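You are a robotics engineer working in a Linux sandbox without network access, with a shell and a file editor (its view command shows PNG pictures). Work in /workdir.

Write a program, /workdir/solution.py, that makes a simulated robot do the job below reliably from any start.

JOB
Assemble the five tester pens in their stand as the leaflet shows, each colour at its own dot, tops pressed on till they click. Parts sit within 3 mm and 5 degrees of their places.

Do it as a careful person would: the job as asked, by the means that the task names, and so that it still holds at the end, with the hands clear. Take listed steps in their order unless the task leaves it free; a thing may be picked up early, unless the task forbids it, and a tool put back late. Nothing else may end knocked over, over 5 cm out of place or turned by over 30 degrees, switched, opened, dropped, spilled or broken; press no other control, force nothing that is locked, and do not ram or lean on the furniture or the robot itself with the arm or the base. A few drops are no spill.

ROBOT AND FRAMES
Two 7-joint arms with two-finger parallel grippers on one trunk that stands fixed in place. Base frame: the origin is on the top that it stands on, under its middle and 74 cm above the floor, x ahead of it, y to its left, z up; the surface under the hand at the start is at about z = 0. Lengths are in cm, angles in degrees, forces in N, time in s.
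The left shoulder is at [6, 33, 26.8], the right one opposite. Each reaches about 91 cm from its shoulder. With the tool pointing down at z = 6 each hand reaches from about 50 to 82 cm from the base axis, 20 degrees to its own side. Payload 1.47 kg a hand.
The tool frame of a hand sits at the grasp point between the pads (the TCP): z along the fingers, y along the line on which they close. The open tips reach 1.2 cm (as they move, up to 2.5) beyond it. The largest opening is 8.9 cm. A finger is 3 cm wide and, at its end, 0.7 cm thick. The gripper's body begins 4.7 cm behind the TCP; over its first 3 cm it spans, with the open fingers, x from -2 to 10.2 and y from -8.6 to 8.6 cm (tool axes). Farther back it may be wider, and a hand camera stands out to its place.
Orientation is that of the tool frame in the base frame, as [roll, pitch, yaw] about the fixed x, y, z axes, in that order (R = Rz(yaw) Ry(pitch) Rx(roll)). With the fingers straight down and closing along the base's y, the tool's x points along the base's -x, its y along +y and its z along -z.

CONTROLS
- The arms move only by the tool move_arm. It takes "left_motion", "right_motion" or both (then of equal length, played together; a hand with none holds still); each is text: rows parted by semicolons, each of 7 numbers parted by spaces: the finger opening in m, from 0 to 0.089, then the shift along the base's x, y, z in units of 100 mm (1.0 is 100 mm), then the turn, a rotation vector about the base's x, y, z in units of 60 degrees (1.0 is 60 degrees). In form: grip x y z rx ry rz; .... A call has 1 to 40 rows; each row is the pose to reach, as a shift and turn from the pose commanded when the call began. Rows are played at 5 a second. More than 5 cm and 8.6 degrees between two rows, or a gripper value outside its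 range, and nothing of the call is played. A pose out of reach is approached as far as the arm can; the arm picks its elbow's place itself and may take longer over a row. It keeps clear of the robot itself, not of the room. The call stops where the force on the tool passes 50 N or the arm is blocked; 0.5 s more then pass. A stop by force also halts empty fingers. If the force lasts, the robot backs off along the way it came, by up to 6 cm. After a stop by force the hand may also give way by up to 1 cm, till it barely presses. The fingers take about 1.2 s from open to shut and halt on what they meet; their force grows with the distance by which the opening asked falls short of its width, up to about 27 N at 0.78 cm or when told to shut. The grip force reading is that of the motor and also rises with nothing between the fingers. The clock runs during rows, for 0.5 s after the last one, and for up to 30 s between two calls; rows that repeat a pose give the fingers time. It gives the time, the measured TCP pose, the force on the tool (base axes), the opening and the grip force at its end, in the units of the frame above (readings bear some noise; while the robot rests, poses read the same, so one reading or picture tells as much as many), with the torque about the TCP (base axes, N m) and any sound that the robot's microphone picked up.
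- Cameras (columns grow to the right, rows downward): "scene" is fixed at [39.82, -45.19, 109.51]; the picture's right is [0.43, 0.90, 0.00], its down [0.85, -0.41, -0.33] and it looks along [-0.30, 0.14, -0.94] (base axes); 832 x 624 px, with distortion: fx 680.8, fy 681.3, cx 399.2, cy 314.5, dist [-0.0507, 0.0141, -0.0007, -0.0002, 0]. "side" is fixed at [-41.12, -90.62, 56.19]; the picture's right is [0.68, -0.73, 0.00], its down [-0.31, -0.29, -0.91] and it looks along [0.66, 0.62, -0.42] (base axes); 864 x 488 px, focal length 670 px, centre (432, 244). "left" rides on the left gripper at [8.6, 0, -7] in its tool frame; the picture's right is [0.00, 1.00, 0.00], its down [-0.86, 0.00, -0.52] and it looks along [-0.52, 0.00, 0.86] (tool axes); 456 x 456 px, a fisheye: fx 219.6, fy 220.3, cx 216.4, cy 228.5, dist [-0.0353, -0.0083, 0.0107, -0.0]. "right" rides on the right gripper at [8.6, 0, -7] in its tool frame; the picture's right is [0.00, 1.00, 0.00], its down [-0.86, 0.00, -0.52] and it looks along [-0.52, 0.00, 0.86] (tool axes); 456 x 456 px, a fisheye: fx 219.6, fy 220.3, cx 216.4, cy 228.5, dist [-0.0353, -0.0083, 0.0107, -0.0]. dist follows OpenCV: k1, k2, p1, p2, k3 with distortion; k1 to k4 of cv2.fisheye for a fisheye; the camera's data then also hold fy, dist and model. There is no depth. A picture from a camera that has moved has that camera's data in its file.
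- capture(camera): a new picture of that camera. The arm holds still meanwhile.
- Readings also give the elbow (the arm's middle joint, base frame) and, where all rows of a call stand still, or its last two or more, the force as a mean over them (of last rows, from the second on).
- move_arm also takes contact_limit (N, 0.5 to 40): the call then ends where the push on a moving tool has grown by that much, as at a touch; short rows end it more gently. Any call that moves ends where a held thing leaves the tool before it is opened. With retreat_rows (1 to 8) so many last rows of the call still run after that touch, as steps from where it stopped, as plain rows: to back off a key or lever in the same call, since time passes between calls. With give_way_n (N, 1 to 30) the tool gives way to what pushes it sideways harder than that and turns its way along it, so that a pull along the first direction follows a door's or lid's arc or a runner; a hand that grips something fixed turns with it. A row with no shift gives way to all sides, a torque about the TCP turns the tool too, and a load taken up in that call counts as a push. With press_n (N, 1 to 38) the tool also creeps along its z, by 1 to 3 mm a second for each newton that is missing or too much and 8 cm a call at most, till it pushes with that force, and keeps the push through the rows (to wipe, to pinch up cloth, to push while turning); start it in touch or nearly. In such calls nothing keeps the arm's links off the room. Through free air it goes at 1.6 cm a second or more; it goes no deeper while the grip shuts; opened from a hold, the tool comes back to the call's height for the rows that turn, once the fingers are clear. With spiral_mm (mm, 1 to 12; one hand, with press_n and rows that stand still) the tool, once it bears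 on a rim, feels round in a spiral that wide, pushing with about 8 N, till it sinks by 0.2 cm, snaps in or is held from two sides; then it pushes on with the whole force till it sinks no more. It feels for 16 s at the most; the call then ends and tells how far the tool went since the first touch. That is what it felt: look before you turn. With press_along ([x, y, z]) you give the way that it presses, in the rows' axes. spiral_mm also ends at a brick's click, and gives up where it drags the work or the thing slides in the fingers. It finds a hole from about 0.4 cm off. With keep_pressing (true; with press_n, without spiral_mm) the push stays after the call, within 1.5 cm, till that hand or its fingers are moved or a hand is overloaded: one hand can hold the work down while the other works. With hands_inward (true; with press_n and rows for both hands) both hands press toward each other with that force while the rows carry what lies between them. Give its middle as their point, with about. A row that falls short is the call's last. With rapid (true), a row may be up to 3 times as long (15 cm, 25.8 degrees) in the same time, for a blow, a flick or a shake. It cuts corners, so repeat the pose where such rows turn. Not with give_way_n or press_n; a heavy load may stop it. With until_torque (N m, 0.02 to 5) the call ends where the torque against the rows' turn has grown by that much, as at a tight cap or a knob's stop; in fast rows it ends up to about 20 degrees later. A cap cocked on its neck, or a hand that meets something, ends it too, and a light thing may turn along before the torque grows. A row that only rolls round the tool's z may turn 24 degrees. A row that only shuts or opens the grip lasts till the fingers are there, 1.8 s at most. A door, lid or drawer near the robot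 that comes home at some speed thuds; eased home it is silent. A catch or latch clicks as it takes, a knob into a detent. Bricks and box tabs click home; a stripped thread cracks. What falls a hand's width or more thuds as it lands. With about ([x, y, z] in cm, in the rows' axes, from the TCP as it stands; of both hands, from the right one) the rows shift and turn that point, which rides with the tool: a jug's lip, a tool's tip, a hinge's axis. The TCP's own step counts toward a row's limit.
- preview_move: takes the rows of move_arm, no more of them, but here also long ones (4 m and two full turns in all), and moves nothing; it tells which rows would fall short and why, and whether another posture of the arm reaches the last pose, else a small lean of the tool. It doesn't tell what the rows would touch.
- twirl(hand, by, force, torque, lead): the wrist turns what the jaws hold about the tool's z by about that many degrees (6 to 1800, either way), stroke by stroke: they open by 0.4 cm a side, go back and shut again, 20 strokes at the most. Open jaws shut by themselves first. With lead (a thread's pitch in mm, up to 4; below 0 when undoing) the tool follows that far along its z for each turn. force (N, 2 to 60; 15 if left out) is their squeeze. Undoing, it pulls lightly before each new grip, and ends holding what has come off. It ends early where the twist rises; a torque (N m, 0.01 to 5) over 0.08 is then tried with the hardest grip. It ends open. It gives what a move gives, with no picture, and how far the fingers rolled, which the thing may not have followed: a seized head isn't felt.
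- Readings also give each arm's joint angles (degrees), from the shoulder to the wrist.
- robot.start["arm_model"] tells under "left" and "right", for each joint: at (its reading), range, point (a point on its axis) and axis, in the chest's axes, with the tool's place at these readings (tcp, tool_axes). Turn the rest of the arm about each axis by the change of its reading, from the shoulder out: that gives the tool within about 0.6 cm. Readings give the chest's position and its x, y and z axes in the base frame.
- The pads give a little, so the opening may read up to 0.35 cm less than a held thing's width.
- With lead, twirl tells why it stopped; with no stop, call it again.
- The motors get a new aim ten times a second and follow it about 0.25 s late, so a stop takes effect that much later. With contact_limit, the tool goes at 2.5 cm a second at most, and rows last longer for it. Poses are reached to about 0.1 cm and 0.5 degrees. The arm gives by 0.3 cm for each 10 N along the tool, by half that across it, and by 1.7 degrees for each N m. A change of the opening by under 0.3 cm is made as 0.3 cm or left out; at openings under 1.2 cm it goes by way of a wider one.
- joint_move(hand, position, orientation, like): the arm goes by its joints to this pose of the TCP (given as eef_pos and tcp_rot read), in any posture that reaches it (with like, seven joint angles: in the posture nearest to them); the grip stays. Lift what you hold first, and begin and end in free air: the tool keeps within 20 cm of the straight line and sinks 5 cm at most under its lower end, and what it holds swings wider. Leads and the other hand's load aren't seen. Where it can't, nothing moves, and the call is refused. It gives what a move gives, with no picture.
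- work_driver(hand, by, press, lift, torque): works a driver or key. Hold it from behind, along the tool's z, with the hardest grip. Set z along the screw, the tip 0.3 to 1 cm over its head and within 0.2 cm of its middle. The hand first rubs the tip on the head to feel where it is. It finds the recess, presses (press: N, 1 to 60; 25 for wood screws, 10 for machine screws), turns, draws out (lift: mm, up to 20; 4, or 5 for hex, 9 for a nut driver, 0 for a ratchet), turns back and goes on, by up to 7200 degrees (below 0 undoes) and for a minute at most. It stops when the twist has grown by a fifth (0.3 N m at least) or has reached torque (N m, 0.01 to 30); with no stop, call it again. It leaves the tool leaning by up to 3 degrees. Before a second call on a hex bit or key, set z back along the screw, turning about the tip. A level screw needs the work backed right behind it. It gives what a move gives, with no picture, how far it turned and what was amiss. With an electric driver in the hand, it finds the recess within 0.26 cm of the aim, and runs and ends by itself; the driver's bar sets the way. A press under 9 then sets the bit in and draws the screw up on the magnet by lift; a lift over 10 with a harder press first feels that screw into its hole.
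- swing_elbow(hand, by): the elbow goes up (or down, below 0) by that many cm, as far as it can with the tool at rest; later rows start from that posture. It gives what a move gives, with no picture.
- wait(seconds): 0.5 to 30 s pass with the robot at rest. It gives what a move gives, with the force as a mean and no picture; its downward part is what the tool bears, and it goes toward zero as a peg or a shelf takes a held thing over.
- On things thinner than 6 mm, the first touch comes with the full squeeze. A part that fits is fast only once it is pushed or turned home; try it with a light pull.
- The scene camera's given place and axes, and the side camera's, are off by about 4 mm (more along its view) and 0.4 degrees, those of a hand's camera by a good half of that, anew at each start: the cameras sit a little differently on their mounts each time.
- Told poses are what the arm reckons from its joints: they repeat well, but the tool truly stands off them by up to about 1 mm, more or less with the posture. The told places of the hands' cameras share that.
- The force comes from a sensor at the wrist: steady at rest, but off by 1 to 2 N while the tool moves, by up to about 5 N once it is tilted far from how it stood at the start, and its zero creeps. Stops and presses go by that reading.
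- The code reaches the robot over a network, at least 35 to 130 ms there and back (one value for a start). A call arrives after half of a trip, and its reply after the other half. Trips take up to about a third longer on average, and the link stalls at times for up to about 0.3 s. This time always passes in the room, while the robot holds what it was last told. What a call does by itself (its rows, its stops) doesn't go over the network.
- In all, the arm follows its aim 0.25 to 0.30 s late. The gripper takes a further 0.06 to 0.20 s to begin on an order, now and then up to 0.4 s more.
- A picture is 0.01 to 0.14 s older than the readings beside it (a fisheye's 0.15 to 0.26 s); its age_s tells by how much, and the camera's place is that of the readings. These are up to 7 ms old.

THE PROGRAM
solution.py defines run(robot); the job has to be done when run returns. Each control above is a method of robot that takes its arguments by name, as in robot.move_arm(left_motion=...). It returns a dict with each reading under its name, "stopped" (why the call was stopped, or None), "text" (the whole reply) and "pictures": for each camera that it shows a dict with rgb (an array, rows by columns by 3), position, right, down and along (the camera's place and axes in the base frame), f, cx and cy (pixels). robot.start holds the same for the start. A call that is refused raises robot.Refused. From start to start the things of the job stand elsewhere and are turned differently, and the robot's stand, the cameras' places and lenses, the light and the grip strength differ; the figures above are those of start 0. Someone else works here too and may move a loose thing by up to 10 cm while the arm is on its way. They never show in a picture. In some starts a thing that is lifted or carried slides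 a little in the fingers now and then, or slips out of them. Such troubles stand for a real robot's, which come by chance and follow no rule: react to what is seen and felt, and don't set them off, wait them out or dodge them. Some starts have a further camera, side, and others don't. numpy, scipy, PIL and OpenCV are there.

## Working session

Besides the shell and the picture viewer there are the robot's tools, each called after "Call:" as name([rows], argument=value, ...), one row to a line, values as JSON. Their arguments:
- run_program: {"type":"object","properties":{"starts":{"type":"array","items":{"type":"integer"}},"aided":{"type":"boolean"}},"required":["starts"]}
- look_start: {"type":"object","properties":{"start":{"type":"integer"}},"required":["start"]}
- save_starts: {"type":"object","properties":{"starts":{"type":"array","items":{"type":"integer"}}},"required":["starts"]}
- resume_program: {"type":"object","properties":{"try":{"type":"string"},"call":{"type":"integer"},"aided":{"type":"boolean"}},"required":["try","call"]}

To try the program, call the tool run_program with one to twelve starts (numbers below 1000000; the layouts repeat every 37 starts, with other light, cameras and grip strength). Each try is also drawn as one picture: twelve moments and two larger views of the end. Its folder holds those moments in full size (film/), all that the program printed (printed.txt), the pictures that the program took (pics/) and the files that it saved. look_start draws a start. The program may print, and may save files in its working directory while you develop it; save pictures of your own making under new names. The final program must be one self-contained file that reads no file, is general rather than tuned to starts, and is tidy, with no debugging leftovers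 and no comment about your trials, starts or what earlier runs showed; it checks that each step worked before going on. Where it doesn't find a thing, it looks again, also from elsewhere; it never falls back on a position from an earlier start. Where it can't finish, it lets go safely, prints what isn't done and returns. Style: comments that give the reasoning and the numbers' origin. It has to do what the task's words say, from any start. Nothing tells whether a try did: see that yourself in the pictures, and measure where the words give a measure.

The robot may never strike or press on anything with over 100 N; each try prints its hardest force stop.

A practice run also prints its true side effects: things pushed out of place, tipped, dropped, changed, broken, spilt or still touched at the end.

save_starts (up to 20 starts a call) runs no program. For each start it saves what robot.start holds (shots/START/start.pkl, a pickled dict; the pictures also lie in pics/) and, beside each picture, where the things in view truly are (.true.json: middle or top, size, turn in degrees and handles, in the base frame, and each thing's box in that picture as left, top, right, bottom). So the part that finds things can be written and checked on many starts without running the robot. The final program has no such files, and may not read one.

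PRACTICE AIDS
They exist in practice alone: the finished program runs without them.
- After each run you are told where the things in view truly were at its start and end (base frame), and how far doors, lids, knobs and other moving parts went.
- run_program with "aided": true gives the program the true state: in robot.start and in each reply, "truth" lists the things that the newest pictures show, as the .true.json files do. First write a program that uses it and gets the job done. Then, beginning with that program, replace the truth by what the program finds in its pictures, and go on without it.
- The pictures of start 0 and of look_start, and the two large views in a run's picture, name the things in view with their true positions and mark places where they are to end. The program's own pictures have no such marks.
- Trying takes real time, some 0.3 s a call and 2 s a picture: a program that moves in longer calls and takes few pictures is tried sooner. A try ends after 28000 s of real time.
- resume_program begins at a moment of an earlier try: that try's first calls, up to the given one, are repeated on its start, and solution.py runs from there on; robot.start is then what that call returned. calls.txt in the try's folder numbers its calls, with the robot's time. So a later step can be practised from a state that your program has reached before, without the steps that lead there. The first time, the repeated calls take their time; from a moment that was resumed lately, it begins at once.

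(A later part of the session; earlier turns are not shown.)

```bash
cd /workdir && cat src/60_seeing.py
```

```text
# ---------------------------------------------------------------- pictures

# What each refill takes from the red, green and blue behind it.
INKS = ((0.86, 0.9, 1), (1, 0.86, 0.26), (0.39, 0.9, 1), (1, 0.62, 0.97), (0.12, 0.54, 1))


def gripper_outline(position, R, opening):
    """Boxes that cover what the gripper hides from its own camera."""
    tip, boxes = finger_reach(opening), [((-1, 0, -9.2), (6.6, 12, 10))]
    for side in (-1, 1):
        boxes += [((0, side * (opening / 2 + 0.7), tip - 2.2), (3.2, 1.5, 4.6)),
                  ((0, side * (opening / 2 + 2.2), tip - 6.0), (3.4, 4.6, 4.6))]
    return [Box(position + R @ centre, R, size) for centre, size in boxes]


class View:
    """A hand camera's picture. `mount` corrects the told camera by a shift and a turn in its own axes,
    and `white` is the colour that the stand has in this camera."""

    def __init__(self, picture, gripper, mount, white):
        self.picture, self.gripper, self.white = picture, gripper, white
        told = np.column_stack([picture[name] for name in ('right', 'down', 'along')])
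        self.place = picture['position'] + told @ mount[:3]
        self.axes = told @ Rotation.from_rotvec(mount[3:], degrees=True).as_matrix()

    def retuned(self, mount, white):
        return View(self.picture, self.gripper, mount, white)

    def rgb(self):
        """With the colour cast taken out, and scaled so that the usual brightness is 1."""
        rgb = self.picture['rgb'] / self.white
        return (rgb / np.median(rgb[40:280, 100:340, 1])).astype(np.float32)

    def evidence(self):
        """For each colour a picture from 0 to 1. In log(red / green) and log(blue / green) the parts lie at: red
        (1.0, 0), orange (0.6, -0.6), green (-0.5, -0.5), blue (-0.3, 0.5); wood is at (0.26, -0.34) at most."""
        rgb = self.rgb
        red, blue = (np.log((rgb[..., k] + 0.05) / (rgb[..., 1] + 0.05)) for k in (0, 2))
        seen = {'red': ramp(np.minimum(red, red + blue), 0.25, 0.6),
                'green': ramp(np.minimum(-red, -blue), 0.1, 0.32),
                'blue': ramp(np.minimum(blue - red, 2 * blue), 0.2, 0.6)}
        seen['orange'] = ramp(np.minimum(red, -blue), 0.32, 0.46) * ramp(rgb[..., 0], 0.4, 0.6) * (1 - seen['red'])
        plain = 1 - np.max(list(seen.values()), 0)
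        around = self.background(31)
        seen['black'] = plain * ramp(rgb.max(2) / np.clip(around.max(2), 0.8, 1.1), 0.72, 0.45)
        seen['white'] = plain * ramp(rgb.min(2) / around.min(2), 1.1, 1.35)
        seen['wood'] = (red - blue) / 0.4
        # Each of the five colours, and a hole, is dark in at least one channel.
        seen['spot'] = ramp(rgb.min(2) / cv2.dilate(cv2.blur(rgb.min(2), (3, 3)), np.ones((17, 17))), 0.85, 0.45)
        return seen

    def inks(self):
        """The same for refills, which are so thin that what lies behind shows through: they are told by how much
        of that they take away in each channel."""
        taken = 1 - self.rgb / self.background(19)
        fits = np.exp((unit(taken) @ unit(INKS).T - 1) / 0.01) + 1e-30
        shares = fits / fits.sum(2, keepdims=True) * ramp(taken.max(2, keepdims=True), 0.15, 0.45)
        return dict(zip(COLOURS, np.moveaxis(shares, 2, 0).astype(np.float32).copy()))

    def background(self, size):
        return cv2.medianBlur(np.clip(self.rgb * 100, 1, 255).astype(np.uint8), size) / np.float32(100)

    def showing(self, colour, part=None):
        """A lying refill is lit from above, and so shows its own colour too."""
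        if not part or part.kind != 'refill':
            return self.evidence[colour]
        return self.inks[colour] if part.upright else np.maximum(self.inks[colour], self.evidence[colour])

    def project(self, points):
        lens, ray = self.picture, (points - self.place) @ self.axes
        across = np.hypot(ray[..., 0], ray[..., 1]) + 1e-9
        angle = np.arctan2(across, ray[..., 2])
        bent = angle * np.polyval([*lens['dist'][::-1], 1], angle ** 2)
        # The told centre counts from the corner of the first pixel, arrays from its middle.
        return ray[..., :2] * (bent / across)[..., None] * [lens['f'], lens['fy']] + [lens['cx'], lens['cy']] - 0.5

    def rays(self, pixels):
        lens = self.picture
        flat = (pixels + 0.5 - [lens['cx'], lens['cy']]) / [lens['f'], lens['fy']]
        angle = bent = np.linalg.norm(flat, axis=-1, keepdims=True)
        for _ in range(4):
            angle = bent / np.polyval([*lens['dist'][::-1], 1], angle ** 2)
        return np.concatenate([unit(flat) * np.sin(angle), np.cos(angle)], -1) @ self.axes.T

    def sample(self, image, points):
        pixels = self.project(points).astype(np.float32)
        flat = pixels.reshape(-1, pixels.shape[-2], 2)
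        return cv2.remap(image, flat, None, cv2.INTER_LINEAR).reshape(pixels.shape[:-1] + image.shape[2:])

    def sees(self, points, solids=()):
        """The lens is good out to 54 degrees from its axis."""
        rays = unit(points - self.place)
        visible = rays @ self.axes[:, 2] > np.cos(np.radians(54))
        for solid in [*self.gripper, *solids]:
            toward = solid.centre - self.place
            near = visible & (np.maximum(rays @ toward, 0) ** 2 > toward @ toward - solid.bound ** 2)
            if near.any():
                visible[near] = ~solid.hides(points[near], self.place)
        return visible


def chart(views, colour, points, solids=(), unseen=0.0, part=None):
    """The evidence for a colour at these points, from all views that see them; near ones count most."""
    total, weights = np.full(points.shape[:-1], unseen * 1e-12), np.full(points.shape[:-1], 1e-12)
    for view in views:
        weight = view.sees(points, solids) / np.sum((points - view.place) ** 2, -1) ** 2
        total += weight * view.sample(view.showing(colour, part), points)
        weights += weight
    return total / weights


def matches(image, points, pitch, size, pattern, yaws, count=1):
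    """The best places (score, point, yaw) of a pattern in a chart whose rows run along y. The pattern gives for
    points of its own frame where the chart should be high and where low; a perfect match scores 1."""
    high, low = pattern(Place([0, 0, 0], 0).grid(size / 2, size / 2, pitch))
    kernel, scores = (high / high.sum() - low / low.sum()).astype(np.float32), []
    for yaw in yaws:
        turned = cv2.warpAffine(kernel, cv2.getRotationMatrix2D([len(kernel) // 2] * 2, float(yaw), 1), kernel.shape)
        scores.append(cv2.filter2D(image.astype(np.float32), -1, turned))
    best, turns, found = np.max(scores, 0), np.argmax(scores, 0), []
    for _ in range(count):
        at = np.unravel_index(best.argmax(), best.shape)
        found.append((best[at], points[at], yaws[turns[at]]))
        best[np.linalg.norm(points - points[at], axis=-1) < size / 2] = -1
    return found


# ---------------------------------------------------------------- finding the stand and the board

def stand_pattern(points):
    apart = np.linalg.norm(points[..., None, :] - DISCS, axis=-1).min(-1)
    return apart < DISC_RADIUS, (apart > DISC_RADIUS + 0.3) & (np.abs(points) < STAND / 2 - 0.3).all(-1)


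def find_stand(views, around, reach):
    """The stand's rough place within `reach` of a point at the height of its top, or None."""
    points = Place(around, 0).grid(reach + 12, reach + 12, 0.2)
    image = chart(views, 'spot', points, unseen=0.4)
    score, point, yaw = matches(image, points, 0.2, 24, stand_pattern, np.arange(0, 360, 3))[0]
    if score < 0.4:
        return None
    # Turned half round, the pattern nearly fits again; the dots are the row that has colours.
    both = [Place(point, yaw), Place(Place(point, yaw).at(HOLES[2] + DOTS[2]), yaw + 180)]
    return max(both, key=lambda stand: dot_colours(views, stand)[:, 1:].sum())


def dot_colours(views, stand):
    """How much each dot looks like each colour."""
    points = np.array([Place(dot, 0).grid(0.3, 0.3, 0.15) for dot in stand.at(DOTS)])
    return np.column_stack([chart(views, colour, points).mean((1, 2)) for colour in COLOURS])


def disc_pixels(view, stand, solids):
    """The middles of the holes and dots that show plainly near where they should: {number: pixel}."""
    found = {}
    for number, centre in enumerate(stand.at(DISCS)):
        for _ in range(4):
            points = Place(centre, 0).grid(1.3, 1.3, 0.1)
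            rgb, apart = view.sample(view.rgb, points), np.linalg.norm(points - centre, axis=-1)
            ground = np.median(rgb[(apart > 1.05) & (apart < 1.3)], 0)
            contrast = ground - np.median(rgb[apart < 0.5], 0) + 1e-6
            share = ramp((ground - rgb) @ contrast / (contrast @ contrast), 0.25, 0.75) * (apart < 1.15) + 1e-9
            centre = np.tensordot(share, points, 2) / share.sum()
        radius = np.sqrt(share.sum() / np.pi) * 0.1
        if (abs(radius - DISC_RADIUS) < 0.12 and (contrast > 0.4 * ground).any()
                and view.sees(points[apart < 1.0], solids).all()):
            found[number] = view.project(centre)
    return found


def disc_errors(views, pixels, stand):
    """In units of 0.2 px, which is how well a disc's middle is found."""
    return np.concatenate([(view.project(stand.at(DISCS[k])) - pixel) / 0.2
                           for view, found in zip(views, pixels) for k, pixel in found.items()])


def calibrate(views, stand):
    """The camera's mount and the stand's place that fit views from several sides, or None.
    The mount is expected within 0.3 cm and 0.3 degrees of what is told."""
    pixels = []
    for view in views:
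        rough = find_stand([view], stand.origin, 3)
        pixels.append(disc_pixels(view, rough, ()) if rough and rough.axes[:, 0] @ stand.axes[:, 0] > 0 else {})
    if sum(len(found) >= 7 for found in pixels) < 3:
        return None

    def errors(x):
        mounted = [view.retuned(x[:6], view.white) for view in views]
        return np.append(disc_errors(mounted, pixels, stand.moved(x[6:])), x[:6] / 0.3)

    fit = least_squares(errors, np.zeros(10), loss='soft_l1', f_scale=2)
    return (fit.x[:6], stand.moved(fit.x[6:])) if np.median(np.abs(fit.fun)) < 2 else None


def stand_white(views, stand):
    points = stand.grid(3, 11, 0.3)
    return np.median(np.vstack([view.sample(view.picture['rgb'], points)[view.sees(points)] for view in views]), 0)


def locate_stand(view, kit, rough, solids):
    """The stand's exact place near a rough one, from one calibrated view. None unless three discs show there,
    two of them dots of the right colours."""
    pixels = rough and disc_pixels(view, rough, solids)
    if not pixels or len(pixels) < 3:
        return None
    fit = least_squares(lambda x: disc_errors([view], [pixels], rough.moved(np.insert(x, 2, 0))), np.zeros(3),
                        loss='soft_l1', f_scale=2)
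    stand = rough.moved(np.insert(fit.x, 2, 0))
    colours = dot_colours([view], stand)[range(5), [COLOURS.index(colour) for colour in kit.order]]
    return stand if np.count_nonzero(colours > 0.4) >= 2 and np.median(np.abs(fit.fun)) < 4 else None


def board_pattern(points):
    outside = Box([0, 0, 0], np.eye(3), BOARD).distance(points)
    wood = clearance([Box([x, y, 0], np.eye(3), size) for (x, y, _), size in WOOD], points[..., None, :], 0)
    return (outside > 0.5) & (outside < 1.5) | (wood < -0.3), (outside < -0.3) & (wood > 1)


def find_board(views, stand):
    """The board's rough place, or None: a grey plate on a wooden table, with wooden pieces on it."""
    points = Place(stand.origin - (STAND[2] - 1) * UP, 0).grid(55, 55, 0.4)
    image = np.clip(chart(views, 'wood', points, unseen=0.5), 0, 1)
    score, point, yaw = matches(image, points, 0.4, 82, board_pattern, np.arange(0, 360, 2))[0]
    return Place(point - UP, yaw) if score > 0.5 else None


def refine_board(views, kit):
    """Moves the board's model onto the edges between wood and grey. Only edges whose side face is turned away
    from the camera are used, as those are true outlines."""
    for reach in (1.2, 0.8, 0.5, 0.5):
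        rows, offsets = [], []
        for box in [kit.plate] + kit.wood:
            for k, sign in itertools.product((0, 1), (-1, 1)):
                normal, half = sign * box.axes[:, k], box.half[1 - k] - 0.3
                edge = (box.centre + box.half[2] * UP + box.half[k] * normal
                        + np.outer(np.linspace(-half, half, int(half) + 4), box.axes[:, 1 - k]))
                across = edge[:, None] + np.outer(np.linspace(-reach, reach, 15), normal) + 0.02 * UP
                for view in views:
                    wood = view.sample(view.evidence['wood'], across)
                    inner, outer = wood[:, :3].mean(1), wood[:, -3:].mean(1)
                    good = ((np.abs(inner - outer) > 0.6) & view.sees(across, kit.solids).all(1)
                            & (unit(view.place - edge) @ normal < 0.05))
                    # Edges count less from afar, where a pixel and the arm's own errors are larger.
                    weight = 20 / np.linalg.norm(edge[good] - view.place, axis=1)
                    inside = ramp(wood[good], outer[good, None], inner[good, None]).mean(1)
                    swing = np.radians(np.cross(edge[good] - kit.board.origin, normal)[:, 2])
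                    rows.append(weight[:, None] * np.column_stack([np.tile(normal[:2], (len(swing), 1)), swing]))
                    offsets.append(weight * (inside - 0.5) * 2 * reach * 15 / 14)
        rows, offsets = np.vstack(rows), np.concatenate(offsets)
        fit = least_squares(lambda x: np.append(rows @ x - offsets, 0.2 * x), np.zeros(3), loss='soft_l1', f_scale=0.1)
        kit.board = kit.board.moved(np.insert(fit.x, 2, 0))
    return np.count_nonzero(np.abs(fit.fun) < 0.15)


def best_board(views, kit, guesses):
    """The number of edge points that bear the best fit out, and the kit with that board. Only the few short edges
    tell its place along its length, and only from within 1.1 cm, so each guess is also tried farther along."""
    kits = [Kit(Place(guess.at(np.array([0, y, 0])), guess.yaw), kit.stand, kit.order)
            for guess in guesses for y in np.arange(-2, 3) * 1.5]
    return max(((refine_board(views, kit), kit) for kit in kits), key=lambda fit: fit[0])


# ---------------------------------------------------------------- finding parts

# Scores (see settle) of parts that are there run from 0.55 up, and lie near 0.9 in the open. Holes stay below 0.45;
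# a shaded face of the wood can reach 0.7 in a single slanting view.
FOUND, SURELY_FOUND = 0.48, 0.75


def silhouette(part, eye, rays, start, blur):
    """How far the part, from `start` along it, covers each ray with its colour and with its white end."""
    cos, toward = rays @ part.axis, part.tip - eye
    sin = np.sqrt(np.maximum(1 - cos ** 2, 1e-6))
    aside = np.abs(rays @ np.cross(part.axis, toward)) / sin
    along = (rays @ toward * cos - part.axis @ toward) / sin
    covers = []
    for a, b, radius in SHAPES[part.kind]:
        bulge = np.abs(cos) * np.sqrt(np.maximum(radius ** 2 - aside ** 2, 0))
        inside = np.minimum(radius - aside, bulge + np.minimum(along - max(a, start) * sin, b * sin - along))
        covers.append(ramp(inside, -blur, blur) * (b > start))
    white, coloured = covers.pop(), np.max(covers, 0)
    return (np.where(cos < 0, np.minimum(coloured, 1 - white), coloured),
            np.where(cos < 0, white, np.minimum(white, 1 - coloured)))


class Window:
    """The pixels of a view around a part that nothing hides."""

    def __init__(self, view, part, solids, margin):
        self.view = view
        along = np.linspace(0, part.length, int(3 * part.length))
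        free = along[clearance(solids, part.at(along)[:, None], 0) > 0] if part.upright else along
        self.start = free[0] if len(free) else 0.0
        spine = part.at(along[along >= self.start])
        distance = np.linalg.norm(spine - view.place, axis=1)
        self.pixel = distance.mean() / view.picture['f']
        mask, pixels = np.zeros(view.rgb.shape[:2], np.uint8), view.project(spine).round().astype(int)
        for pixel, far in zip(pixels, distance):
            cv2.circle(mask, pixel.tolist(), int((part.radius + margin) * view.picture['f'] / max(far, 5)) + 1, 1, -1)
        rays = view.rays(np.column_stack([columns, rows]))
        depth = distance[np.argmax(rays @ unit(spine - view.place).T, 1)] - 2 * part.radius
        keep = view.sees(view.place + rays * depth[:, None], solids)
        self.rays, self.shown = rays[keep], keep.sum() / max(len(keep), 1)
        self.colour = view.showing(part.colour, part)[rows, columns][keep]
        self.white = view.evidence['white'][rows, columns][keep]

    def cover(self, part, blur=0.0):
        return silhouette(part, self.view.place, self.rays, self.start, max(blur, self.pixel))


def windows(views, part, solids, margin):
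    """Of the views that show a fair share of the part, the three that show it best."""
    found = [Window(view, part, solids, margin) for view in views if view.sees(part.at([0, part.length / 2])).any()]
    return sorted((w for w in found if w.shown > 0.35), key=lambda w: w.pixel / w.shown)[:3]


def likeness(views, part, solids):
    """How well the pictures bear the part out: the overlap (0 to 1) of its outline with its colour, plus up to
    a quarter for a white end that is white. None where no picture shows the place."""
    sums = np.zeros(4)
    for window in windows(views, part, solids, 0.5):
        coloured, white = window.cover(part)
        sums += [np.minimum(coloured, window.colour).sum(), np.maximum(coloured, window.colour).sum(),
                 white @ window.white, white.sum()]
    return sums[0] / sums[1] + 0.25 * sums[2] / (sums[3] + 1) if sums[1] > 10 else None


def fit_part(views, part, solids, spread, axes=np.eye(3)):
    """Moves the part's outline onto its colour. `spread` is how far it may be off, as three shifts and three turns
    in the given axes (0 where it can't). Neighbouring pixels err together, so each is given little weight."""
    spread, first = np.asarray(spread, float), part
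    free, x = np.diag(spread)[spread > 0], np.zeros(np.count_nonzero(spread))
    for margin, blur in ((0.9, 0.4), (0.5, 0.0)):
        near = windows(views, part, solids, margin)

        def errors(x):
            moved = first.moved(x @ free, first.centre, axes)
            return np.concatenate([x] + [(w.cover(moved, blur)[0] - w.colour) * 0.5 for w in near])

        x = least_squares(errors, x, xtol=1e-3, ftol=1e-3, max_nfev=15).x
        part = first.moved(x @ free, first.centre, axes)
    return part


def clutter(views, part, kit):
    """What to take off a lying part's score, as folds, print and other things may look much like it: the share of
    the ground round it that is neither the board nor bare table, or a fifth among the stand's dots."""
    ground = Place(part.centre - part.radius * UP, bearing(part.axis)).grid(part.length / 2 + 2, 2.5, 0.25)
    table = ramp(chart(views, 'wood', ground, unseen=1), 0.4, 0.7)
    bare = np.maximum(table, kit.plate.distance(ground * [1, 1, 0]) < 0.6)
    beside = clearance(part.solids(), ground[..., None, :], 0) > 0.5
    return 0.2 if part.centre[2] > kit.stand.origin[2] else 1 - bare[beside].mean()


def settle(views, part, kit, solids):
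    """Fits a part that stands or lies, and gives its score with it. A lying one is tried both ways round. A top may
    also have landed on end on the board or the table, which is rare and so has to fit better by 0.1."""
    if part.upright:
        part = fit_part(views, part, solids, (0.12, 0.12, 0, 0, 0, 0))
        return likeness(views, part, solids) or 0, part
    fits, coloured = [], (SHAPES[part.kind][0][0] + SHAPES[part.kind][-1][0]) / 2
    for fit in (part, kit.lying(*part.key, part.at(2 * coloured - part.length / 2), bearing(-part.axis))):
        for _ in range(2):
            fit = fit_part(views, fit, solids, (1, 1, 0, 0, 0, 20))
            fit = kit.lying(*part.key, fit.centre, bearing(fit.axis))
        fits.append((likeness(views, fit, solids) or 0, fit))
    score, part = max(fits, key=lambda found: found[0])
    doubt, floor = clutter(views, part, kit), kit.floor(part.centre)
    if part.kind == 'top' and floor < kit.board.origin[2] + 0.1:
        fit = fit_part(views, part.placed([*part.centre[:2], floor], UP), solids, (1, 1, 0, 0, 0, 0))
        fits.append(((likeness(views, fit, solids) or 0) - 0.1, fit))
        score, part = max(fits, key=lambda found: found[0])
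    return score - doubt, part


def propped(views, part, solids):
    """The part as it lies on top of others, if views from both sides plainly put it higher; else as it is."""
    fits = [fit_part(views, part.placed(part.tip + rise * UP, part.axis), solids, (1, 0.3, 0.3, 3, 15, 0),
                     tool_axes(part.axis, UP)) for rise in (0.6, 1.2, 1.8)]
    scores = [likeness(views, fit, solids) or 0 for fit in fits]
    best = fits[np.argmax(scores)]
    plain = max(scores) > max(FOUND, (likeness(views, part, solids) or 0) + 0.1)
    return best if plain and best.centre[2] > part.centre[2] + 0.5 else part


def lying_guesses(views, kind, colour, kit):
    """Where the colour forms a bar of the part's size on the board or the table."""
    part = Part(kind, colour, [0, 0, 0], [1, 0, 0])
    begins, ends = SHAPES[kind][0][0], SHAPES[kind][-1][0]
    ahead = np.array([view.place + 0.3 * view.place[2] * view.axes[:, 2] for view in views])
    points = Place((ahead.max(0) + ahead.min(0)) / 2, 0).grid(*np.ptp(ahead, axis=0)[:2] / 2 + 20, 0.15)
    points[..., 2] = kit.floor(points) + part.radius + 0.05
    image = chart(views, colour, points, kit.walls, part=part)

    def bar(own):
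        outside = np.maximum(np.abs(own[..., 0]) - (ends - begins) / 2, np.abs(own[..., 1]) - part.radius)
        return outside < 0, (outside > 0.15) & (outside < 0.7)

    found = matches(image, points, 0.15, ends + 1.6, bar, np.arange(0, 180, 5 if ends > 5 else 12), 5)
    return [kit.lying(kind, colour, point + heading(yaw) * (part.length - begins - ends) / 2, yaw)
            for score, point, yaw in found if score > 0.2]
```

```bash
cd /workdir && cat src/70_bench.py
```

```text
# ---------------------------------------------------------------- knowing where things are

# Until the kit is found the arms keep high, and within the room that they start in.
UNSEEN_ROOM = [Surroundings(), wall([1, 0, 0], 55), wall([0, 1, 0], 62)]
# Places along the board over which the right and the left hand look.
BOARD_ENDS = (-17, -27, -38), (21, 31)
PARTS = list(itertools.product(SHAPES, COLOURS))


def pen(colour):
    return [(kind, colour) for kind in SHAPES]


class Bench:
    """The kit and the parts as last seen, and the looking that keeps them up to date. Parts go by (kind, colour).
    `unsure` are those to look at closely before reaching for them, `upright` the pens that were stood straight,
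    and `doubtful` says that the whole board needs another look."""

    def __init__(self, robot):
        readings = dict(robot.start)
        self.hands = left, right = [Hand(robot, side, readings) for side in ('left', 'right')]
        left.other, right.other = right, left
        self.kit, self.room, self.stand_on_board, self.doubtful = None, UNSEEN_ROOM, None, False
        self.board_home, self.parts, self.last_seen, self.setbacks = None, {}, {}, collections.Counter()
        self.fitted, self.unsure, self.upright = set(), set(), set()

    def things(self, *but):
        """What stands on the board and the table, without the given parts."""
        return self.kit.walls + [solid for key, part in self.parts.items() if key not in but for solid in part.solids()]

    def unseen_refills(self):
        """Refills stand 11 cm high. While one is not accounted for, each slot that seems empty may hold it."""
        known = [part.centre for part in [*self.parts.values(), *(hand.load for hand in self.hands if hand.held)]
                 if part.kind == 'refill']
        slots = self.kit.slots('refill', None) if len(known) < len(COLOURS) else []
        return [solid for slot in slots if all(np.linalg.norm(slot.centre - centre) > 2 for centre in known)
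                for solid in slot.solids()]

    def obstacles(self, *but):
        if not self.kit:
            return self.room
        return self.room + [self.kit.table, self.kit.plate] + self.things(*but) + self.unseen_refills()

    def around(self, part, *but):
        """The obstacles for fingers at this part. What it lies on counts as 0.35 cm lower, as that height is well
        known and the fingertips have to come close to it."""
        floor = 0 if part.upright else part.centre[2] - part.radius + 0.2
        return [Box(solid.centre - 0.35 * UP, solid.axes, 2 * solid.half)
                if isinstance(solid, Box) and solid.centre[2] + solid.half[2] < floor else solid
                for solid in self.obstacles(*but)]

    def loose_near(self, point, reach):
        return [key for key, part in self.parts.items()
                if self.kit.loose(part) and np.linalg.norm((part.centre - point)[:2]) < reach]

    def go(self, hand, q):
        """One arm works at a time, while the other rests."""
        if not hand.other.parked:
            hand.other.travel(Hand.REST, self.obstacles())
        hand.travel(q, self.obstacles())

    def look_at(self, points, distance, direction=-UP, hands=None, unlike=()):
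        """A view of the points along about that direction, if possible with the hand that is at work and with the
        tool turned unlike the given orientations. They show clear of the fingers, above the picture's middle."""
        points, sight = np.atleast_2d(points), tool_axes([-0.3, 0, 0.95], [1, 0, 0])
        swerves = [np.zeros(3)], [0.35 * heading(a) for a in range(0, 360, 90)]
        for hand, swerve in itertools.product(hands or sorted(self.hands, key=lambda hand: hand.parked), swerves):
            directions = np.repeat(unit(unit(direction) + swerve), 24, 0)
            R = np.array([tool_axes(d, heading(15 * k) + 1e-3 * UP) @ sight.T for k, d in enumerate(directions)])
            eyes = points.mean(0) - distance * directions
            q, cost = hand.postures((eyes - R @ CAMERA_PLACE)[:, None], R, hand.shape() + [0, 0, 0, 1.5],
                                    self.obstacles(), 8)
            hidden = np.array([sum(solid.hides(points, eye).sum() for solid in self.kit.walls) if self.kit else 0
                               for eye in eyes])
            novelty = np.array([min([90] + [angle_between(r, u) for u in unlike]) for r in R])
            cost = cost + np.linalg.norm(q - hand.q, axis=-1) / 150 + (hidden - novelty / 30)[:, None]
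            if np.isfinite(cost.min()):
                self.go(hand, q[np.unravel_index(cost.argmin(), cost.shape)])
                return [hand.look()]
        return []

    def look_along(self, places):
        return [view for y in places for view in self.look_at(self.kit.board.at(np.array([-0.5, y, 0])), 24)]

    def find_kit(self, hand):
        views = []
        for x, y in ((28, -14), (28, 4), (20, -26), (20, 14), (36, -6)):
            views += self.look_at(np.array([x, y, 0]), 44, hands=[hand])
            stand = len(views) > 1 and find_stand(views, [28, -5, BOARD[2] + STAND[2]], 28)
            if stand:
                hand.white = stand_white(views, stand)
                board = find_board([view.retuned(hand.mount, hand.white) for view in views], stand)
                if board:
                    self.kit, self.room = Kit(board, stand, None), room_around(board)
                    return
        raise Trouble('the stand and its board are not to be seen')

    def tune(self, hand):
        """Calibrates the hand's camera on the stand, from above and from both ends with the tool turned each time."""
        views, turns = [], []
        for direction in ([0, 0, -1], [0, 0.6, -1], [0, -0.6, -1], [0, 0, -1], [0.4, 0.3, -1], [-0.4, -0.3, -1]):
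            views += self.look_at(self.kit.stand.origin + 0.1 * UP, 20, direction, [hand], turns)
            turns.append(hand.R)
            found = len(views) >= 4 and calibrate(views, self.kit.stand)
            if found:
                hand.mount, self.kit.stand = found
                hand.white = stand_white(views, self.kit.stand)
                return [view.retuned(hand.mount, hand.white) for view in views]
        raise Trouble('the %s camera could not be calibrated' % hand.side)

    def survey(self):
        self.kit, self.room, self.parts = None, UNSEEN_ROOM, {}
        for hand in self.hands:
            if hand.position[2] < 33:
                hand.shift((33 - hand.position[2]) * UP)
        self.find_kit(self.hands[1])
        above, views, heights = [], [], []
        for hand, end in zip(self.hands[::-1], BOARD_ENDS):
            above += self.tune(hand)
            heights.append(self.kit.stand.origin[2])
            views += self.look_along(end)
        self.kit.board.origin[2] = np.mean(heights) - STAND[2]
        self.kit.order = [COLOURS[k] for k in dot_colours(above, self.kit.stand).argmax(1)]
        support, self.kit = best_board(views + above, self.kit, [self.kit.board])
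        if len(set(self.kit.order)) < 5 or support < 200:
            raise Trouble('the kit does not look as the leaflet shows it')
        self.board_home, self.stand_on_board = self.kit.board.origin, self.kit.stand
        self.room = room_around(self.kit.board)
        self.update(views, PARTS)

    def review(self):
        """Looks over the whole board again. It slides at a push of some 5 N, and takes the stand along."""
        self.find_stand_again()
        views = self.look_along(BOARD_ENDS[1][::-1] + (0,) + BOARD_ENDS[0])
        board, before = self.kit.board, self.stand_on_board
        swing = self.kit.stand.yaw - before.yaw
        origin = self.kit.stand.origin + turn(UP, swing) @ (board.origin - before.origin)
        self.kit = best_board(views, self.kit, [board, Place(origin, board.yaw + swing)])[1]
        self.update(views, [key for key in PARTS if key not in self.fitted])
        self.stand_on_board, self.doubtful = self.kit.stand, False

    def update(self, views, keys, least=FOUND):
        """Looks for these parts where they were, then in their slots, then anywhere in view. The best matches
        claim their places first, and an unsure part claims none; only a sure match may lie across parts of other
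        colours. A part is forgotten when its place shows bare."""
        aside = self.unsure.union(keys) - self.fitted
        solids, found = self.things(*aside), []
        claims = [part for key, part in self.parts.items() if key not in aside]

        def fits(guesses):
            return [settle(views, part, self.kit, solids) for part in guesses
                    if (likeness(views, part, solids) or 0) > 0.15]

        for key in keys:
            before = self.parts.get(key)
            if not views or before and likeness(views, before, solids) is None:
                continue
            if before:
                self.last_seen[key] = self.parts.pop(key).centre
            own = fits([before] if before else [])
            for guess in (lambda: self.kit.slots(*key), lambda: lying_guesses(views, *key, self.kit)):
                if not any(score > (FOUND if part.upright else SURELY_FOUND) for score, part in own):
                    own += fits(guess())
            found += own
        for score, part in sorted(found, key=lambda match: -match[0]):
            spine = part.at(np.linspace(0.2, 0.8, 7) * part.length)
            taken = [solid for other in claims if score < SURELY_FOUND or other.colour == part.colour
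                     for solid in other.solids()]
            free = clearance(taken + ([] if part.upright else self.kit.walls), spine, 0) > 0
            if score > least and free and part.key not in self.parts:
                self.parts[part.key] = part
                claims.append(part)
                self.room[0].admit(part.centre)
                if part.kind == 'top' and self.kit.loose(part):
                    self.unsure.add(part.key)

    def search(self, key):
        """Looks where the part was last and then all along the board and the table before it, from above and from
        both sides. Short of a sure match, the best one of all views is taken. A part that was lost right over its
        own opening may have dropped into that; as a barrel or a top is checked there later, that is tried first."""
        if self.find_stand_again():
            raise Trouble('the stand has moved')
        board, views = self.kit.board, []
        near = self.last_seen.get(key, board.at(np.array(KEPT[key[0]][0]))) * [1, 1, 0]
        for lean, rows in ((0, (0, -14)), (0.5, (0,)), (-0.4, (0,))):
            spots = [board.at(np.array([x, y, 0])) for x in rows for y in range(-42, 43, 14)]
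            for spot in sorted([near] + spots, key=lambda spot: np.linalg.norm(spot - near)):
                views += self.look_at(spot + 6 * lean * board.axes[:, 0], 26, lean * board.axes[:, 0] - UP)
                self.update(views[-1:], [key], SURELY_FOUND)
                if key in self.parts:
                    return
        over_opening = np.hypot(*(near - self.kit.hole(key[1]))[:2]) < 1
        self.update(views, [key], SURELY_FOUND if over_opening and key[0] != 'refill' else FOUND)
        if key in self.parts:
            return
        if over_opening:
            self.parts[key] = self.kit.fitted(*key)
            self.fitted.add(key)
        else:
            # The board may be placed wrong. A whole search takes minutes, so it counts as three setbacks.
            self.doubtful = True
            self.setbacks[key] += 2
        raise Trouble('the %s %s is not to be seen' % key[::-1])

    def inspect(self, key):
        """Makes sure of a part's place, and after a setback also of how high it lies. Which way round a top lies
        shows reliably only from about 18 cm."""
        for _ in range(3):
            if key not in self.parts:
                self.search(key)
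            part = self.parts[key]
            spine = part.at(np.array([0.1, 0.5, 0.9]) * part.length)
            distance, direction = (24, 0.4 * self.kit.board.axes[:, 1] - UP) if part.upright else (18, -UP)
            self.update(self.look_at(spine, distance, direction), [key])
            if key in self.parts and np.linalg.norm(self.parts[key].centre - part.centre) < 3:
                if self.setbacks[key] >= 1 and not self.parts[key].upright:
                    self.inspect_height(key)
                self.unsure.discard(key)
                return
        raise Trouble('the %s does not show plainly' % part.name)

    def inspect_height(self, key):
        part = self.parts[key]
        spine, aside = part.at(np.array([0.1, 0.5, 0.9]) * part.length), unit(np.cross(UP, part.axis))
        views = self.look_at(spine, 20, 0.5 * aside - UP) + self.look_at(spine, 20, -0.5 * aside - UP)
        if len(views) == 2:
            self.parts[key] = propped(views, part, self.things(key))

    def glance(self, hand, part):
        """The part's exact place as seen from just above it, where the arm's own errors cancel out; None if the
        picture says that it is gone. A thin or standing part scores low from so near."""
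        views, solids = [hand.look()], self.things(part.key)
        seen = fit_part(views, part, solids, (0.12, 0.12, 0, 0, 0, 0) if part.upright else (0.2, 0.2, 0, 0, 0, 3))
        score = likeness(views, seen, solids)
        if score is None:
            return part
        there = score > (0.18 if part.upright or part.kind == 'refill' else 0.42)
        return seen if there and np.linalg.norm(seen.centre - part.centre) < 0.6 else None

    def pen_views(self):
        """Views of the pens from the dots' side and from both ends. Each is set right by the stand that it shows,
        which takes out the arm's own errors."""
        views, known = [], self.kit.stand
        for direction in ([0.7, 0, -1], [0.2, -0.45, -1], [0.2, 0.45, -1]):
            for view in self.look_at(known.origin + 5 * UP, 21, known.axes @ direction):
                stand = self.stand_in(view)
                if self.unmoved(stand):
                    swing = known.axes @ stand.axes.T
                    view.place, view.axes = known.origin + swing @ (view.place - stand.origin), swing @ view.axes
                    views.append(view)
        return views

    def off_seat(self, key, views):
        """How far a fitted part shows off its seat, or None where it doesn't show there."""
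        seat, solids = self.kit.fitted(*key), self.things(*pen(key[1]))
        fits = [fit_part(views, seat.placed(seat.tip + rise * UP, UP), solids, (0.3, 0.3, 0.3, 0, 0, 0))
                for rise in (0, 1.2, 2.4)]
        scores = [likeness(views, fit, solids) or 0 for fit in fits]
        return fits[np.argmax(scores)].tip - seat.tip if max(scores) > 0.4 else None

    def stand_in(self, view):
        solids = self.things()[1:] + [solid for hand in self.hands if hand.held for solid in hand.load.solids()]
        return locate_stand(view, self.kit, self.kit.stand, solids)

    def unmoved(self, stand):
        """Places found by one arm differ by up to 0.25 cm from posture to posture."""
        return stand and np.linalg.norm(stand.at(HOLES) - self.kit.stand.at(HOLES), axis=1).max() < 0.35

    def find_stand_again(self, hands=None):
        """Whether the stand has moved. Its place stays as it is if a view bears it out, else is the mean of three."""
        before, found = self.kit.stand, []
        for direction in ([0.3, 0, -1], [0.3, 0.5, -1], [0.3, -0.5, -1], [0, 0, -1], [0, 0.5, -1], [0, -0.5, -1]):
            for view in self.look_at(before.origin + 0.1 * UP, 26, before.axes @ direction, hands):
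                stand = self.stand_in(view) or locate_stand(view, self.kit, find_stand([view], before.origin, 12), ())
                if self.unmoved(stand):
                    return False
                found += [stand] if stand else []
            if len(found) == 3:
                break
        if not found:
            raise Trouble('the stand is not to be seen')
        self.kit.stand = Place(np.mean([stand.origin for stand in found], 0),
                               bearing(sum(stand.axes[:, 0] for stand in found)))
        self.parts.update({key: self.kit.fitted(*key) for key in self.fitted})
        self.doubtful, self.upright = True, set()
        return True
```

```bash
cd /workdir && cat src/80_handling.py
```

```text
# ---------------------------------------------------------------- reaching, taking and moving parts

HOVER = 8.0
# How far each part's tip is taken past its rim: a barrel until its shoulder meets the hole's edge, a refill until
# the fingers are 0.5 cm over the barrel, a top by the length of its spigot.
DEPTH = {'barrel': 1.8, 'refill': 8.6, 'top': 0.8}
# The cost of a place from which a part can't be fitted. Some chance is added, so that it doesn't come to lie at
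# the same one over and over.
NO_PROSPECT = 25


class Option(collections.namedtuple('Option', 'cost hand hold q')):
    """A hand's posture above a hold."""

    @property
    def effort(self):
        """The cost with the way there, and with the other arm's way to its rest."""
        return self.cost + np.linalg.norm(self.q - self.hand.q) / 150 + 1.5 * (not self.hand.other.parked)


def easiest(options):
    return min(options, key=lambda option: option.effort, default=None)


class Handling(Bench):
    """`aimed` are the holds gone to in the present step, and `shunned` those of steps that failed. `prospects` keeps
    for the present step what it would cost to fit a part from each place that it might be laid at."""

    def __init__(self, robot):
        super().__init__(robot)
        self.aimed, self.shunned, self.prospects, self.taken = [], [], {}, None
        self.laid_out, self.slides = set(), 0

    def options(self, hands, holds, rise, solids, way=None):
        """The postures from which a hand can come down by `rise` to one of the holds, and go on along the way."""
        found, shifts = [], [rise * UP, np.zeros(3)] + ([] if way is None else [way])
        for hand in hands if holds else ():
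            positions, R = np.array([hold.position + shifts for hold in holds]), np.array([hold.R for hold in holds])
            q, cost = hand.postures(positions, R, PALM_BALLS, solids, seeds=np.clip(200 // len(holds), 8, 40))
            cost += [[hold.cost + 1.5 * sum(map(hold.resembles, self.shunned))] for hold in holds]
            found += [Option(cost[i, j], hand, holds[i], q[i, j]) for i, j in zip(*np.nonzero(np.isfinite(cost)))]
        return found

    def visit(self, option, what):
        """Brings the option's hand above its hold."""
        if option is None:
            raise Trouble('no hand gets to the ' + what)
        _, hand, hold, q = option
        self.aimed.append(hold)
        if not hand.held:
            hand.set_opening(hold.opening)
        self.go(hand, q)
        self.check_grip(hand)
        return hand, hold

    def fittings(self, hand, held, width):
        """The options for bringing the held part to full depth in its place."""
        kind, colour = held.key
        solids = self.obstacles(held.key, *self.fitted.intersection(pen(colour)))
        holds = standing_holds(held, self.kit.hole(colour) + (RIM[kind] - DEPTH[kind]) * UP, width)
        return self.options([hand], clear_holds(holds, solids), DEPTH[kind] + 5, solids)

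    def placing(self, hand, held, R, width):
        """The best option for laying the held part on a free spot, or None. It may end a little off, so spots away
        from walls are better, and what counts most is that it can be taken for fitting as it then lies."""
        handiest, best = [], None
        for spot in self.kit.spots():
            holds = lying_holds(held, R, self.kit, spot, width)
            if holds and set(self.loose_near(spot, held.length + 2)) <= {held.key}:
                solids = self.around(holds[0].part, held.key)
                narrow = max(0, 5 - clearance(self.kit.walls, (spot + UP)[None], 0))
                options = [option._replace(cost=option.cost + narrow)
                           for option in self.options([hand], clear_holds(holds, solids), HOVER, solids)]
                handiest += filter(None, (easiest(o for o in options if o.hold is hold) for hold in holds))
        for option in sorted(handiest, key=lambda option: option.effort):
            # A prospect of 4 is good enough to stop looking.
            if best and option.effort + 4 > best.effort:
                break
            part, place = option.hold.part, option.hold.style
            if place not in self.prospects:
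                then = self.plan(part, square_holds(part), self.on_to_stand)
                self.prospects[place] = then.cost if then else NO_PROSPECT + hand.random.uniform(0, 4)
            best = easiest(filter(None, (best, option._replace(cost=option.cost + self.prospects[place]))))
        return best

    def on_to_stand(self, starts):
        """Adds to options that hold a part alike what it costs to go on and fit it."""
        hand, hold, q = starts[0].hand, starts[0].hold, np.array([start.q for start in starts])
        onward = np.min([np.full(len(q), np.inf)] + [end.cost + np.linalg.norm(q - end.q, axis=1) / 150
                                                     for end in self.fittings(hand, hold.held, hold.width)], 0)
        return [start._replace(cost=start.cost + more) for start, more in zip(starts, onward)]

    def on_to_spot(self, starts):
        """The easiest of the options if its part can be laid down, and dearer if that leads no further."""
        start = easiest(starts)
        end = self.placing(start.hand, start.hold.held, start.hold.R, start.hold.width)
        return [start._replace(cost=start.cost + 12 * (end.cost > NO_PROSPECT))] if end else []

    def plan(self, part, holds, onward, bound=np.inf):
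        """The best option for taking the part and going onward with it at an effort below the bound, or None."""
        solids, best = self.around(part, part.key), None
        hands = sorted(self.hands, key=lambda hand: hand.parked)
        for hand, group in itertools.product(hands, by_style(clear_holds(holds, solids))):
            bound = best.effort if best else bound
            if Option(group[0].cost, hand, None, hand.q).effort < bound:
                starts = [start for start in self.options([hand], group[:24], HOVER, solids) if start.effort < bound]
                best = easiest(start for start in starts and onward(starts) if start.effort < bound) or best
        return best

    def lower(self, hand, hold, short=0.25):
        """Comes down to within `short` of the hold, the last 2 cm slowly and ready to stop at a touch."""
        hand.reach(hold.position + 2 * UP, hold.R, contact_limit=6)
        hand.aim(np.zeros(3), hold.position + 2 * UP)
        hand.shift(hold.position - hand.position, step=0.4, contact_limit=4)
        if hand.position[2] > hold.position[2] + short:
            raise Trouble('the fingers met something on their way down')

    def take(self, option, loosely=False):
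        """Takes and lifts the option's part. It is looked at once more first, as it may have been moved meanwhile;
        after two setbacks it has been inspected from elsewhere, and that counts for more."""
        hand, hold = self.visit(option, option.hold.part.name)
        part = self.glance(hand, hold.part) or self.setbacks[hold.part.key] >= 2 and hold.part
        if not part:
            raise Trouble('the %s is not where it was' % hold.part.name)
        self.taken = hold = hold.following(part)
        self.unsure.update(set(self.loose_near(part.centre, 5)) if part.kind == 'top' else ())
        self.lower(hand, hold)
        if part.kind == 'refill' and not part.upright:
            # It is so thin that the fingertips have to touch what it lies on.
            hand.shift(-0.2 * UP, step=0.05, contact_limit=1.5)
        held = part.in_tool(hand.position, hand.R)
        # The full squeeze comes at 0.78 cm under the part's width.
        hand.set_opening(0 if loosely else max(hold.width - 0.9, 0))
        least, most = (0.3, part.length + 0.4) if loosely else (hold.width - 0.35, hold.width + 0.3)
        if not least < hand.width < most:
            width = hand.width
            hand.set_opening(hold.opening)
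            raise Trouble('the fingers closed to %.1f cm on the %s' % (width, part.name))
        hand.grip, hand.heard = (0.55 if loosely else hand.width), ''
        del self.parts[part.key]
        # A move ends early if the part turns between the pads.
        lifted = hand.position + HOVER * UP
        for _ in range(3):
            if not hand.shift(lifted - hand.position)['stopped']:
                break
        hand.held = hold.gripped(held, hand.width)
        self.check_grip(hand)

    def check_grip(self, hand):
        if hand.held and hand.width < hand.grip - 0.25:
            part, hand.held = hand.load, None
            self.last_seen[part.key] = part.centre
            self.unsure.update(self.loose_near(part.centre, 8))
            raise Trouble('the %s slipped from the fingers' % part.name)

    def let_go(self, hand, part, opening, rise):
        hand.set_opening(opening)
        hand.held, self.parts[part.key] = None, part
        hand.shift(rise * UP)

    def set_down(self, option):
        """Lowers the held part to the option's hold until it touches, and leaves it there."""
        hand, hold = self.visit(option, 'place for the part that it holds')
        hand.reach(hold.position + 5 * UP, hold.R, contact_limit=6)
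        hand.aim(np.zeros(3), hold.position + 5 * UP)
        hand.shift(hold.position - 0.1 * UP - hand.position, step=0.3, contact_limit=2.5)
        self.unsure.add(hold.part.key)
        self.let_go(hand, hold.part, max(hold.opening, hand.width + 0.6), HOVER)

    def put_back(self, hand):
        self.set_down(easiest(self.options([hand], [self.taken], HOVER, self.around(self.taken.part))))

    def lay_down(self, hand):
        self.set_down(self.placing(hand, hand.held, self.taken.R, hand.width))

    def move_out(self, key, bound):
        """Lifts a lying part out of a corner and lays it where it can be taken properly."""
        part = self.parts[key]
        option = not part.upright and self.plan(part, loose_holds(part), self.on_to_spot, bound)
        if option:
            self.take(option, loosely=True)
            self.lay_down(option.hand)
            self.laid_out.add(key)
        return bool(option)

    def pushes(self, holds, way, solids, staying):
        """The options for these pushes: clear of all solids at first, and of those `staying` along the way."""
        holds = clear_holds(clear_holds(holds, solids), staying, np.outer((0.33, 0.67, 1), way))
        return self.options(self.hands, [group[0] for group in by_style(holds)], HOVER, solids, way)

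    def push(self, option, way, force):
        """Gives how far the hand got."""
        hand, hold = self.visit(option, 'place to push at')
        self.lower(hand, hold)
        hand.shift(way, step=0.3, contact_limit=force)
        gone = (hand.position - hold.position) @ unit(way)
        # Arm and fingers have given way by about 0.05 cm for each newton, and have to come free before they rise.
        hand.shift(-(0.1 + 0.05 * force) * unit(way))
        hand.reach(hand.position + HOVER * UP, hand.R, contact_limit=8)
        return gone

    def sweep(self, key, poses):
        """Pushes parts that lie too close to each other and to the walls toward a place with room for the fingers,
        1 cm beyond one's ends and 2.8 cm to its sides. It goes 6 cm at a time, since they turn and roll on the way."""
        keys, steps, ways = self.loose_near(self.parts[key].centre, 7), np.arange(2, 24, 0.5), {}
        parts = [self.parts[key] for key in keys]
        # Beside the pens and the robot it is the palm that needs room, 1.7 and 3 cm more than the fingers.
        pens = self.kit.stand.box(-STAND[2] * UP, STAND + [3.4, -2, 0])
        for last, direction in itertools.product(parts, heading(self.kit.board.yaw + np.arange(4) * 90)):
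            ahead = [part for part in parts if (part.centre - last.centre) @ direction > -0.5
                     and abs(np.cross(part.centre - last.centre, direction)[2]) < 2.8]
            cores = np.array([part.at(np.linspace(1.8, part.length - 1.8, 4)) for part in ahead])
            cores = cores + np.multiply.outer(steps, direction)[:, None, None]
            room = clearance(self.kit.walls + FEET, cores, 0)
            blocked = (room < [part.radius - 0.25 for part in ahead]).any(1)
            room = np.min([room, clearance([pens], cores, 0), clearance(MAST + FEET, cores, 3)], 0)
            cost = 0.15 * steps + 4 * np.maximum(0, 2.8 - room.max(1)) + 99 * np.cumsum(blocked)
            if cost.min() < 6:
                way = direction * (min(steps[cost.argmin()], 6) + GOOD_GAP)
                point = last.centre - direction * (max(last.radius, *last.outline() @ -direction) + GOOD_GAP)
                option = easiest(self.pushes(poses(point, way, last.radius - FLOOR_GAP), way, self.around(last),
                                             self.around(last, *(part.key for part in ahead))))
                if option:
                    ways[option.effort + 3 * cost.min()] = option, way, ahead
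        if not ways:
            return False
        option, way, ahead = ways[min(ways)]
        self.unsure.update(keys)
        gone = self.push(option, way, 4)
        for part in ahead:
            self.parts[part.key] = part.placed(part.tip + unit(way) * max(gone - GOOD_GAP, 0), part.axis)
        if gone < 1.5:
            raise Trouble('the parts jammed')
        return True

    def slide_board(self, key, within, pushes):
        """Close to its own feet the robot can hardly bring its hands down. A part on the board within so many cm
        of one is brought out by pushing the board away at the refills' block, unless that has been done so often.
        The board may end 5 cm out of place, so each push is kept short enough to leave it within 4.5 cm."""
        centre, block = self.parts[key].centre, self.kit.wood[1]
        outward = min(((centre - foot.centre) * [1, 1, 0] for foot in FEET), key=np.linalg.norm)
        if self.slides >= pushes or np.linalg.norm(outward) > within or self.kit.plate.distance(centre) > 1:
            return False
        staying = [self.kit.holder] + self.room + [solid for key in self.fitted for solid in self.parts[key].solids()]
        moved = self.kit.board.origin - self.board_home
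        for direction in sorted(heading(self.kit.board.yaw + np.array([0, 90, -90])), key=lambda d: -d @ outward)[:2]:
            far = np.sqrt(max(4.5 ** 2 - np.cross(moved, direction)[2] ** 2, 0)) - moved @ direction
            way = direction * (min(far, 4) + 0.6)
            point = block.centre + (block.half[2] - 0.8) * UP
            point -= direction * (np.abs(direction @ block.axes) @ block.half + 0.6)
            option = far > 1 and easiest(self.pushes(pad_pushes(point, way, 0.8), way, self.obstacles(), staying))
            if option:
                self.doubtful, self.slides = True, self.slides + 1
                self.push(option, way, 15)
                return True
        return False
```

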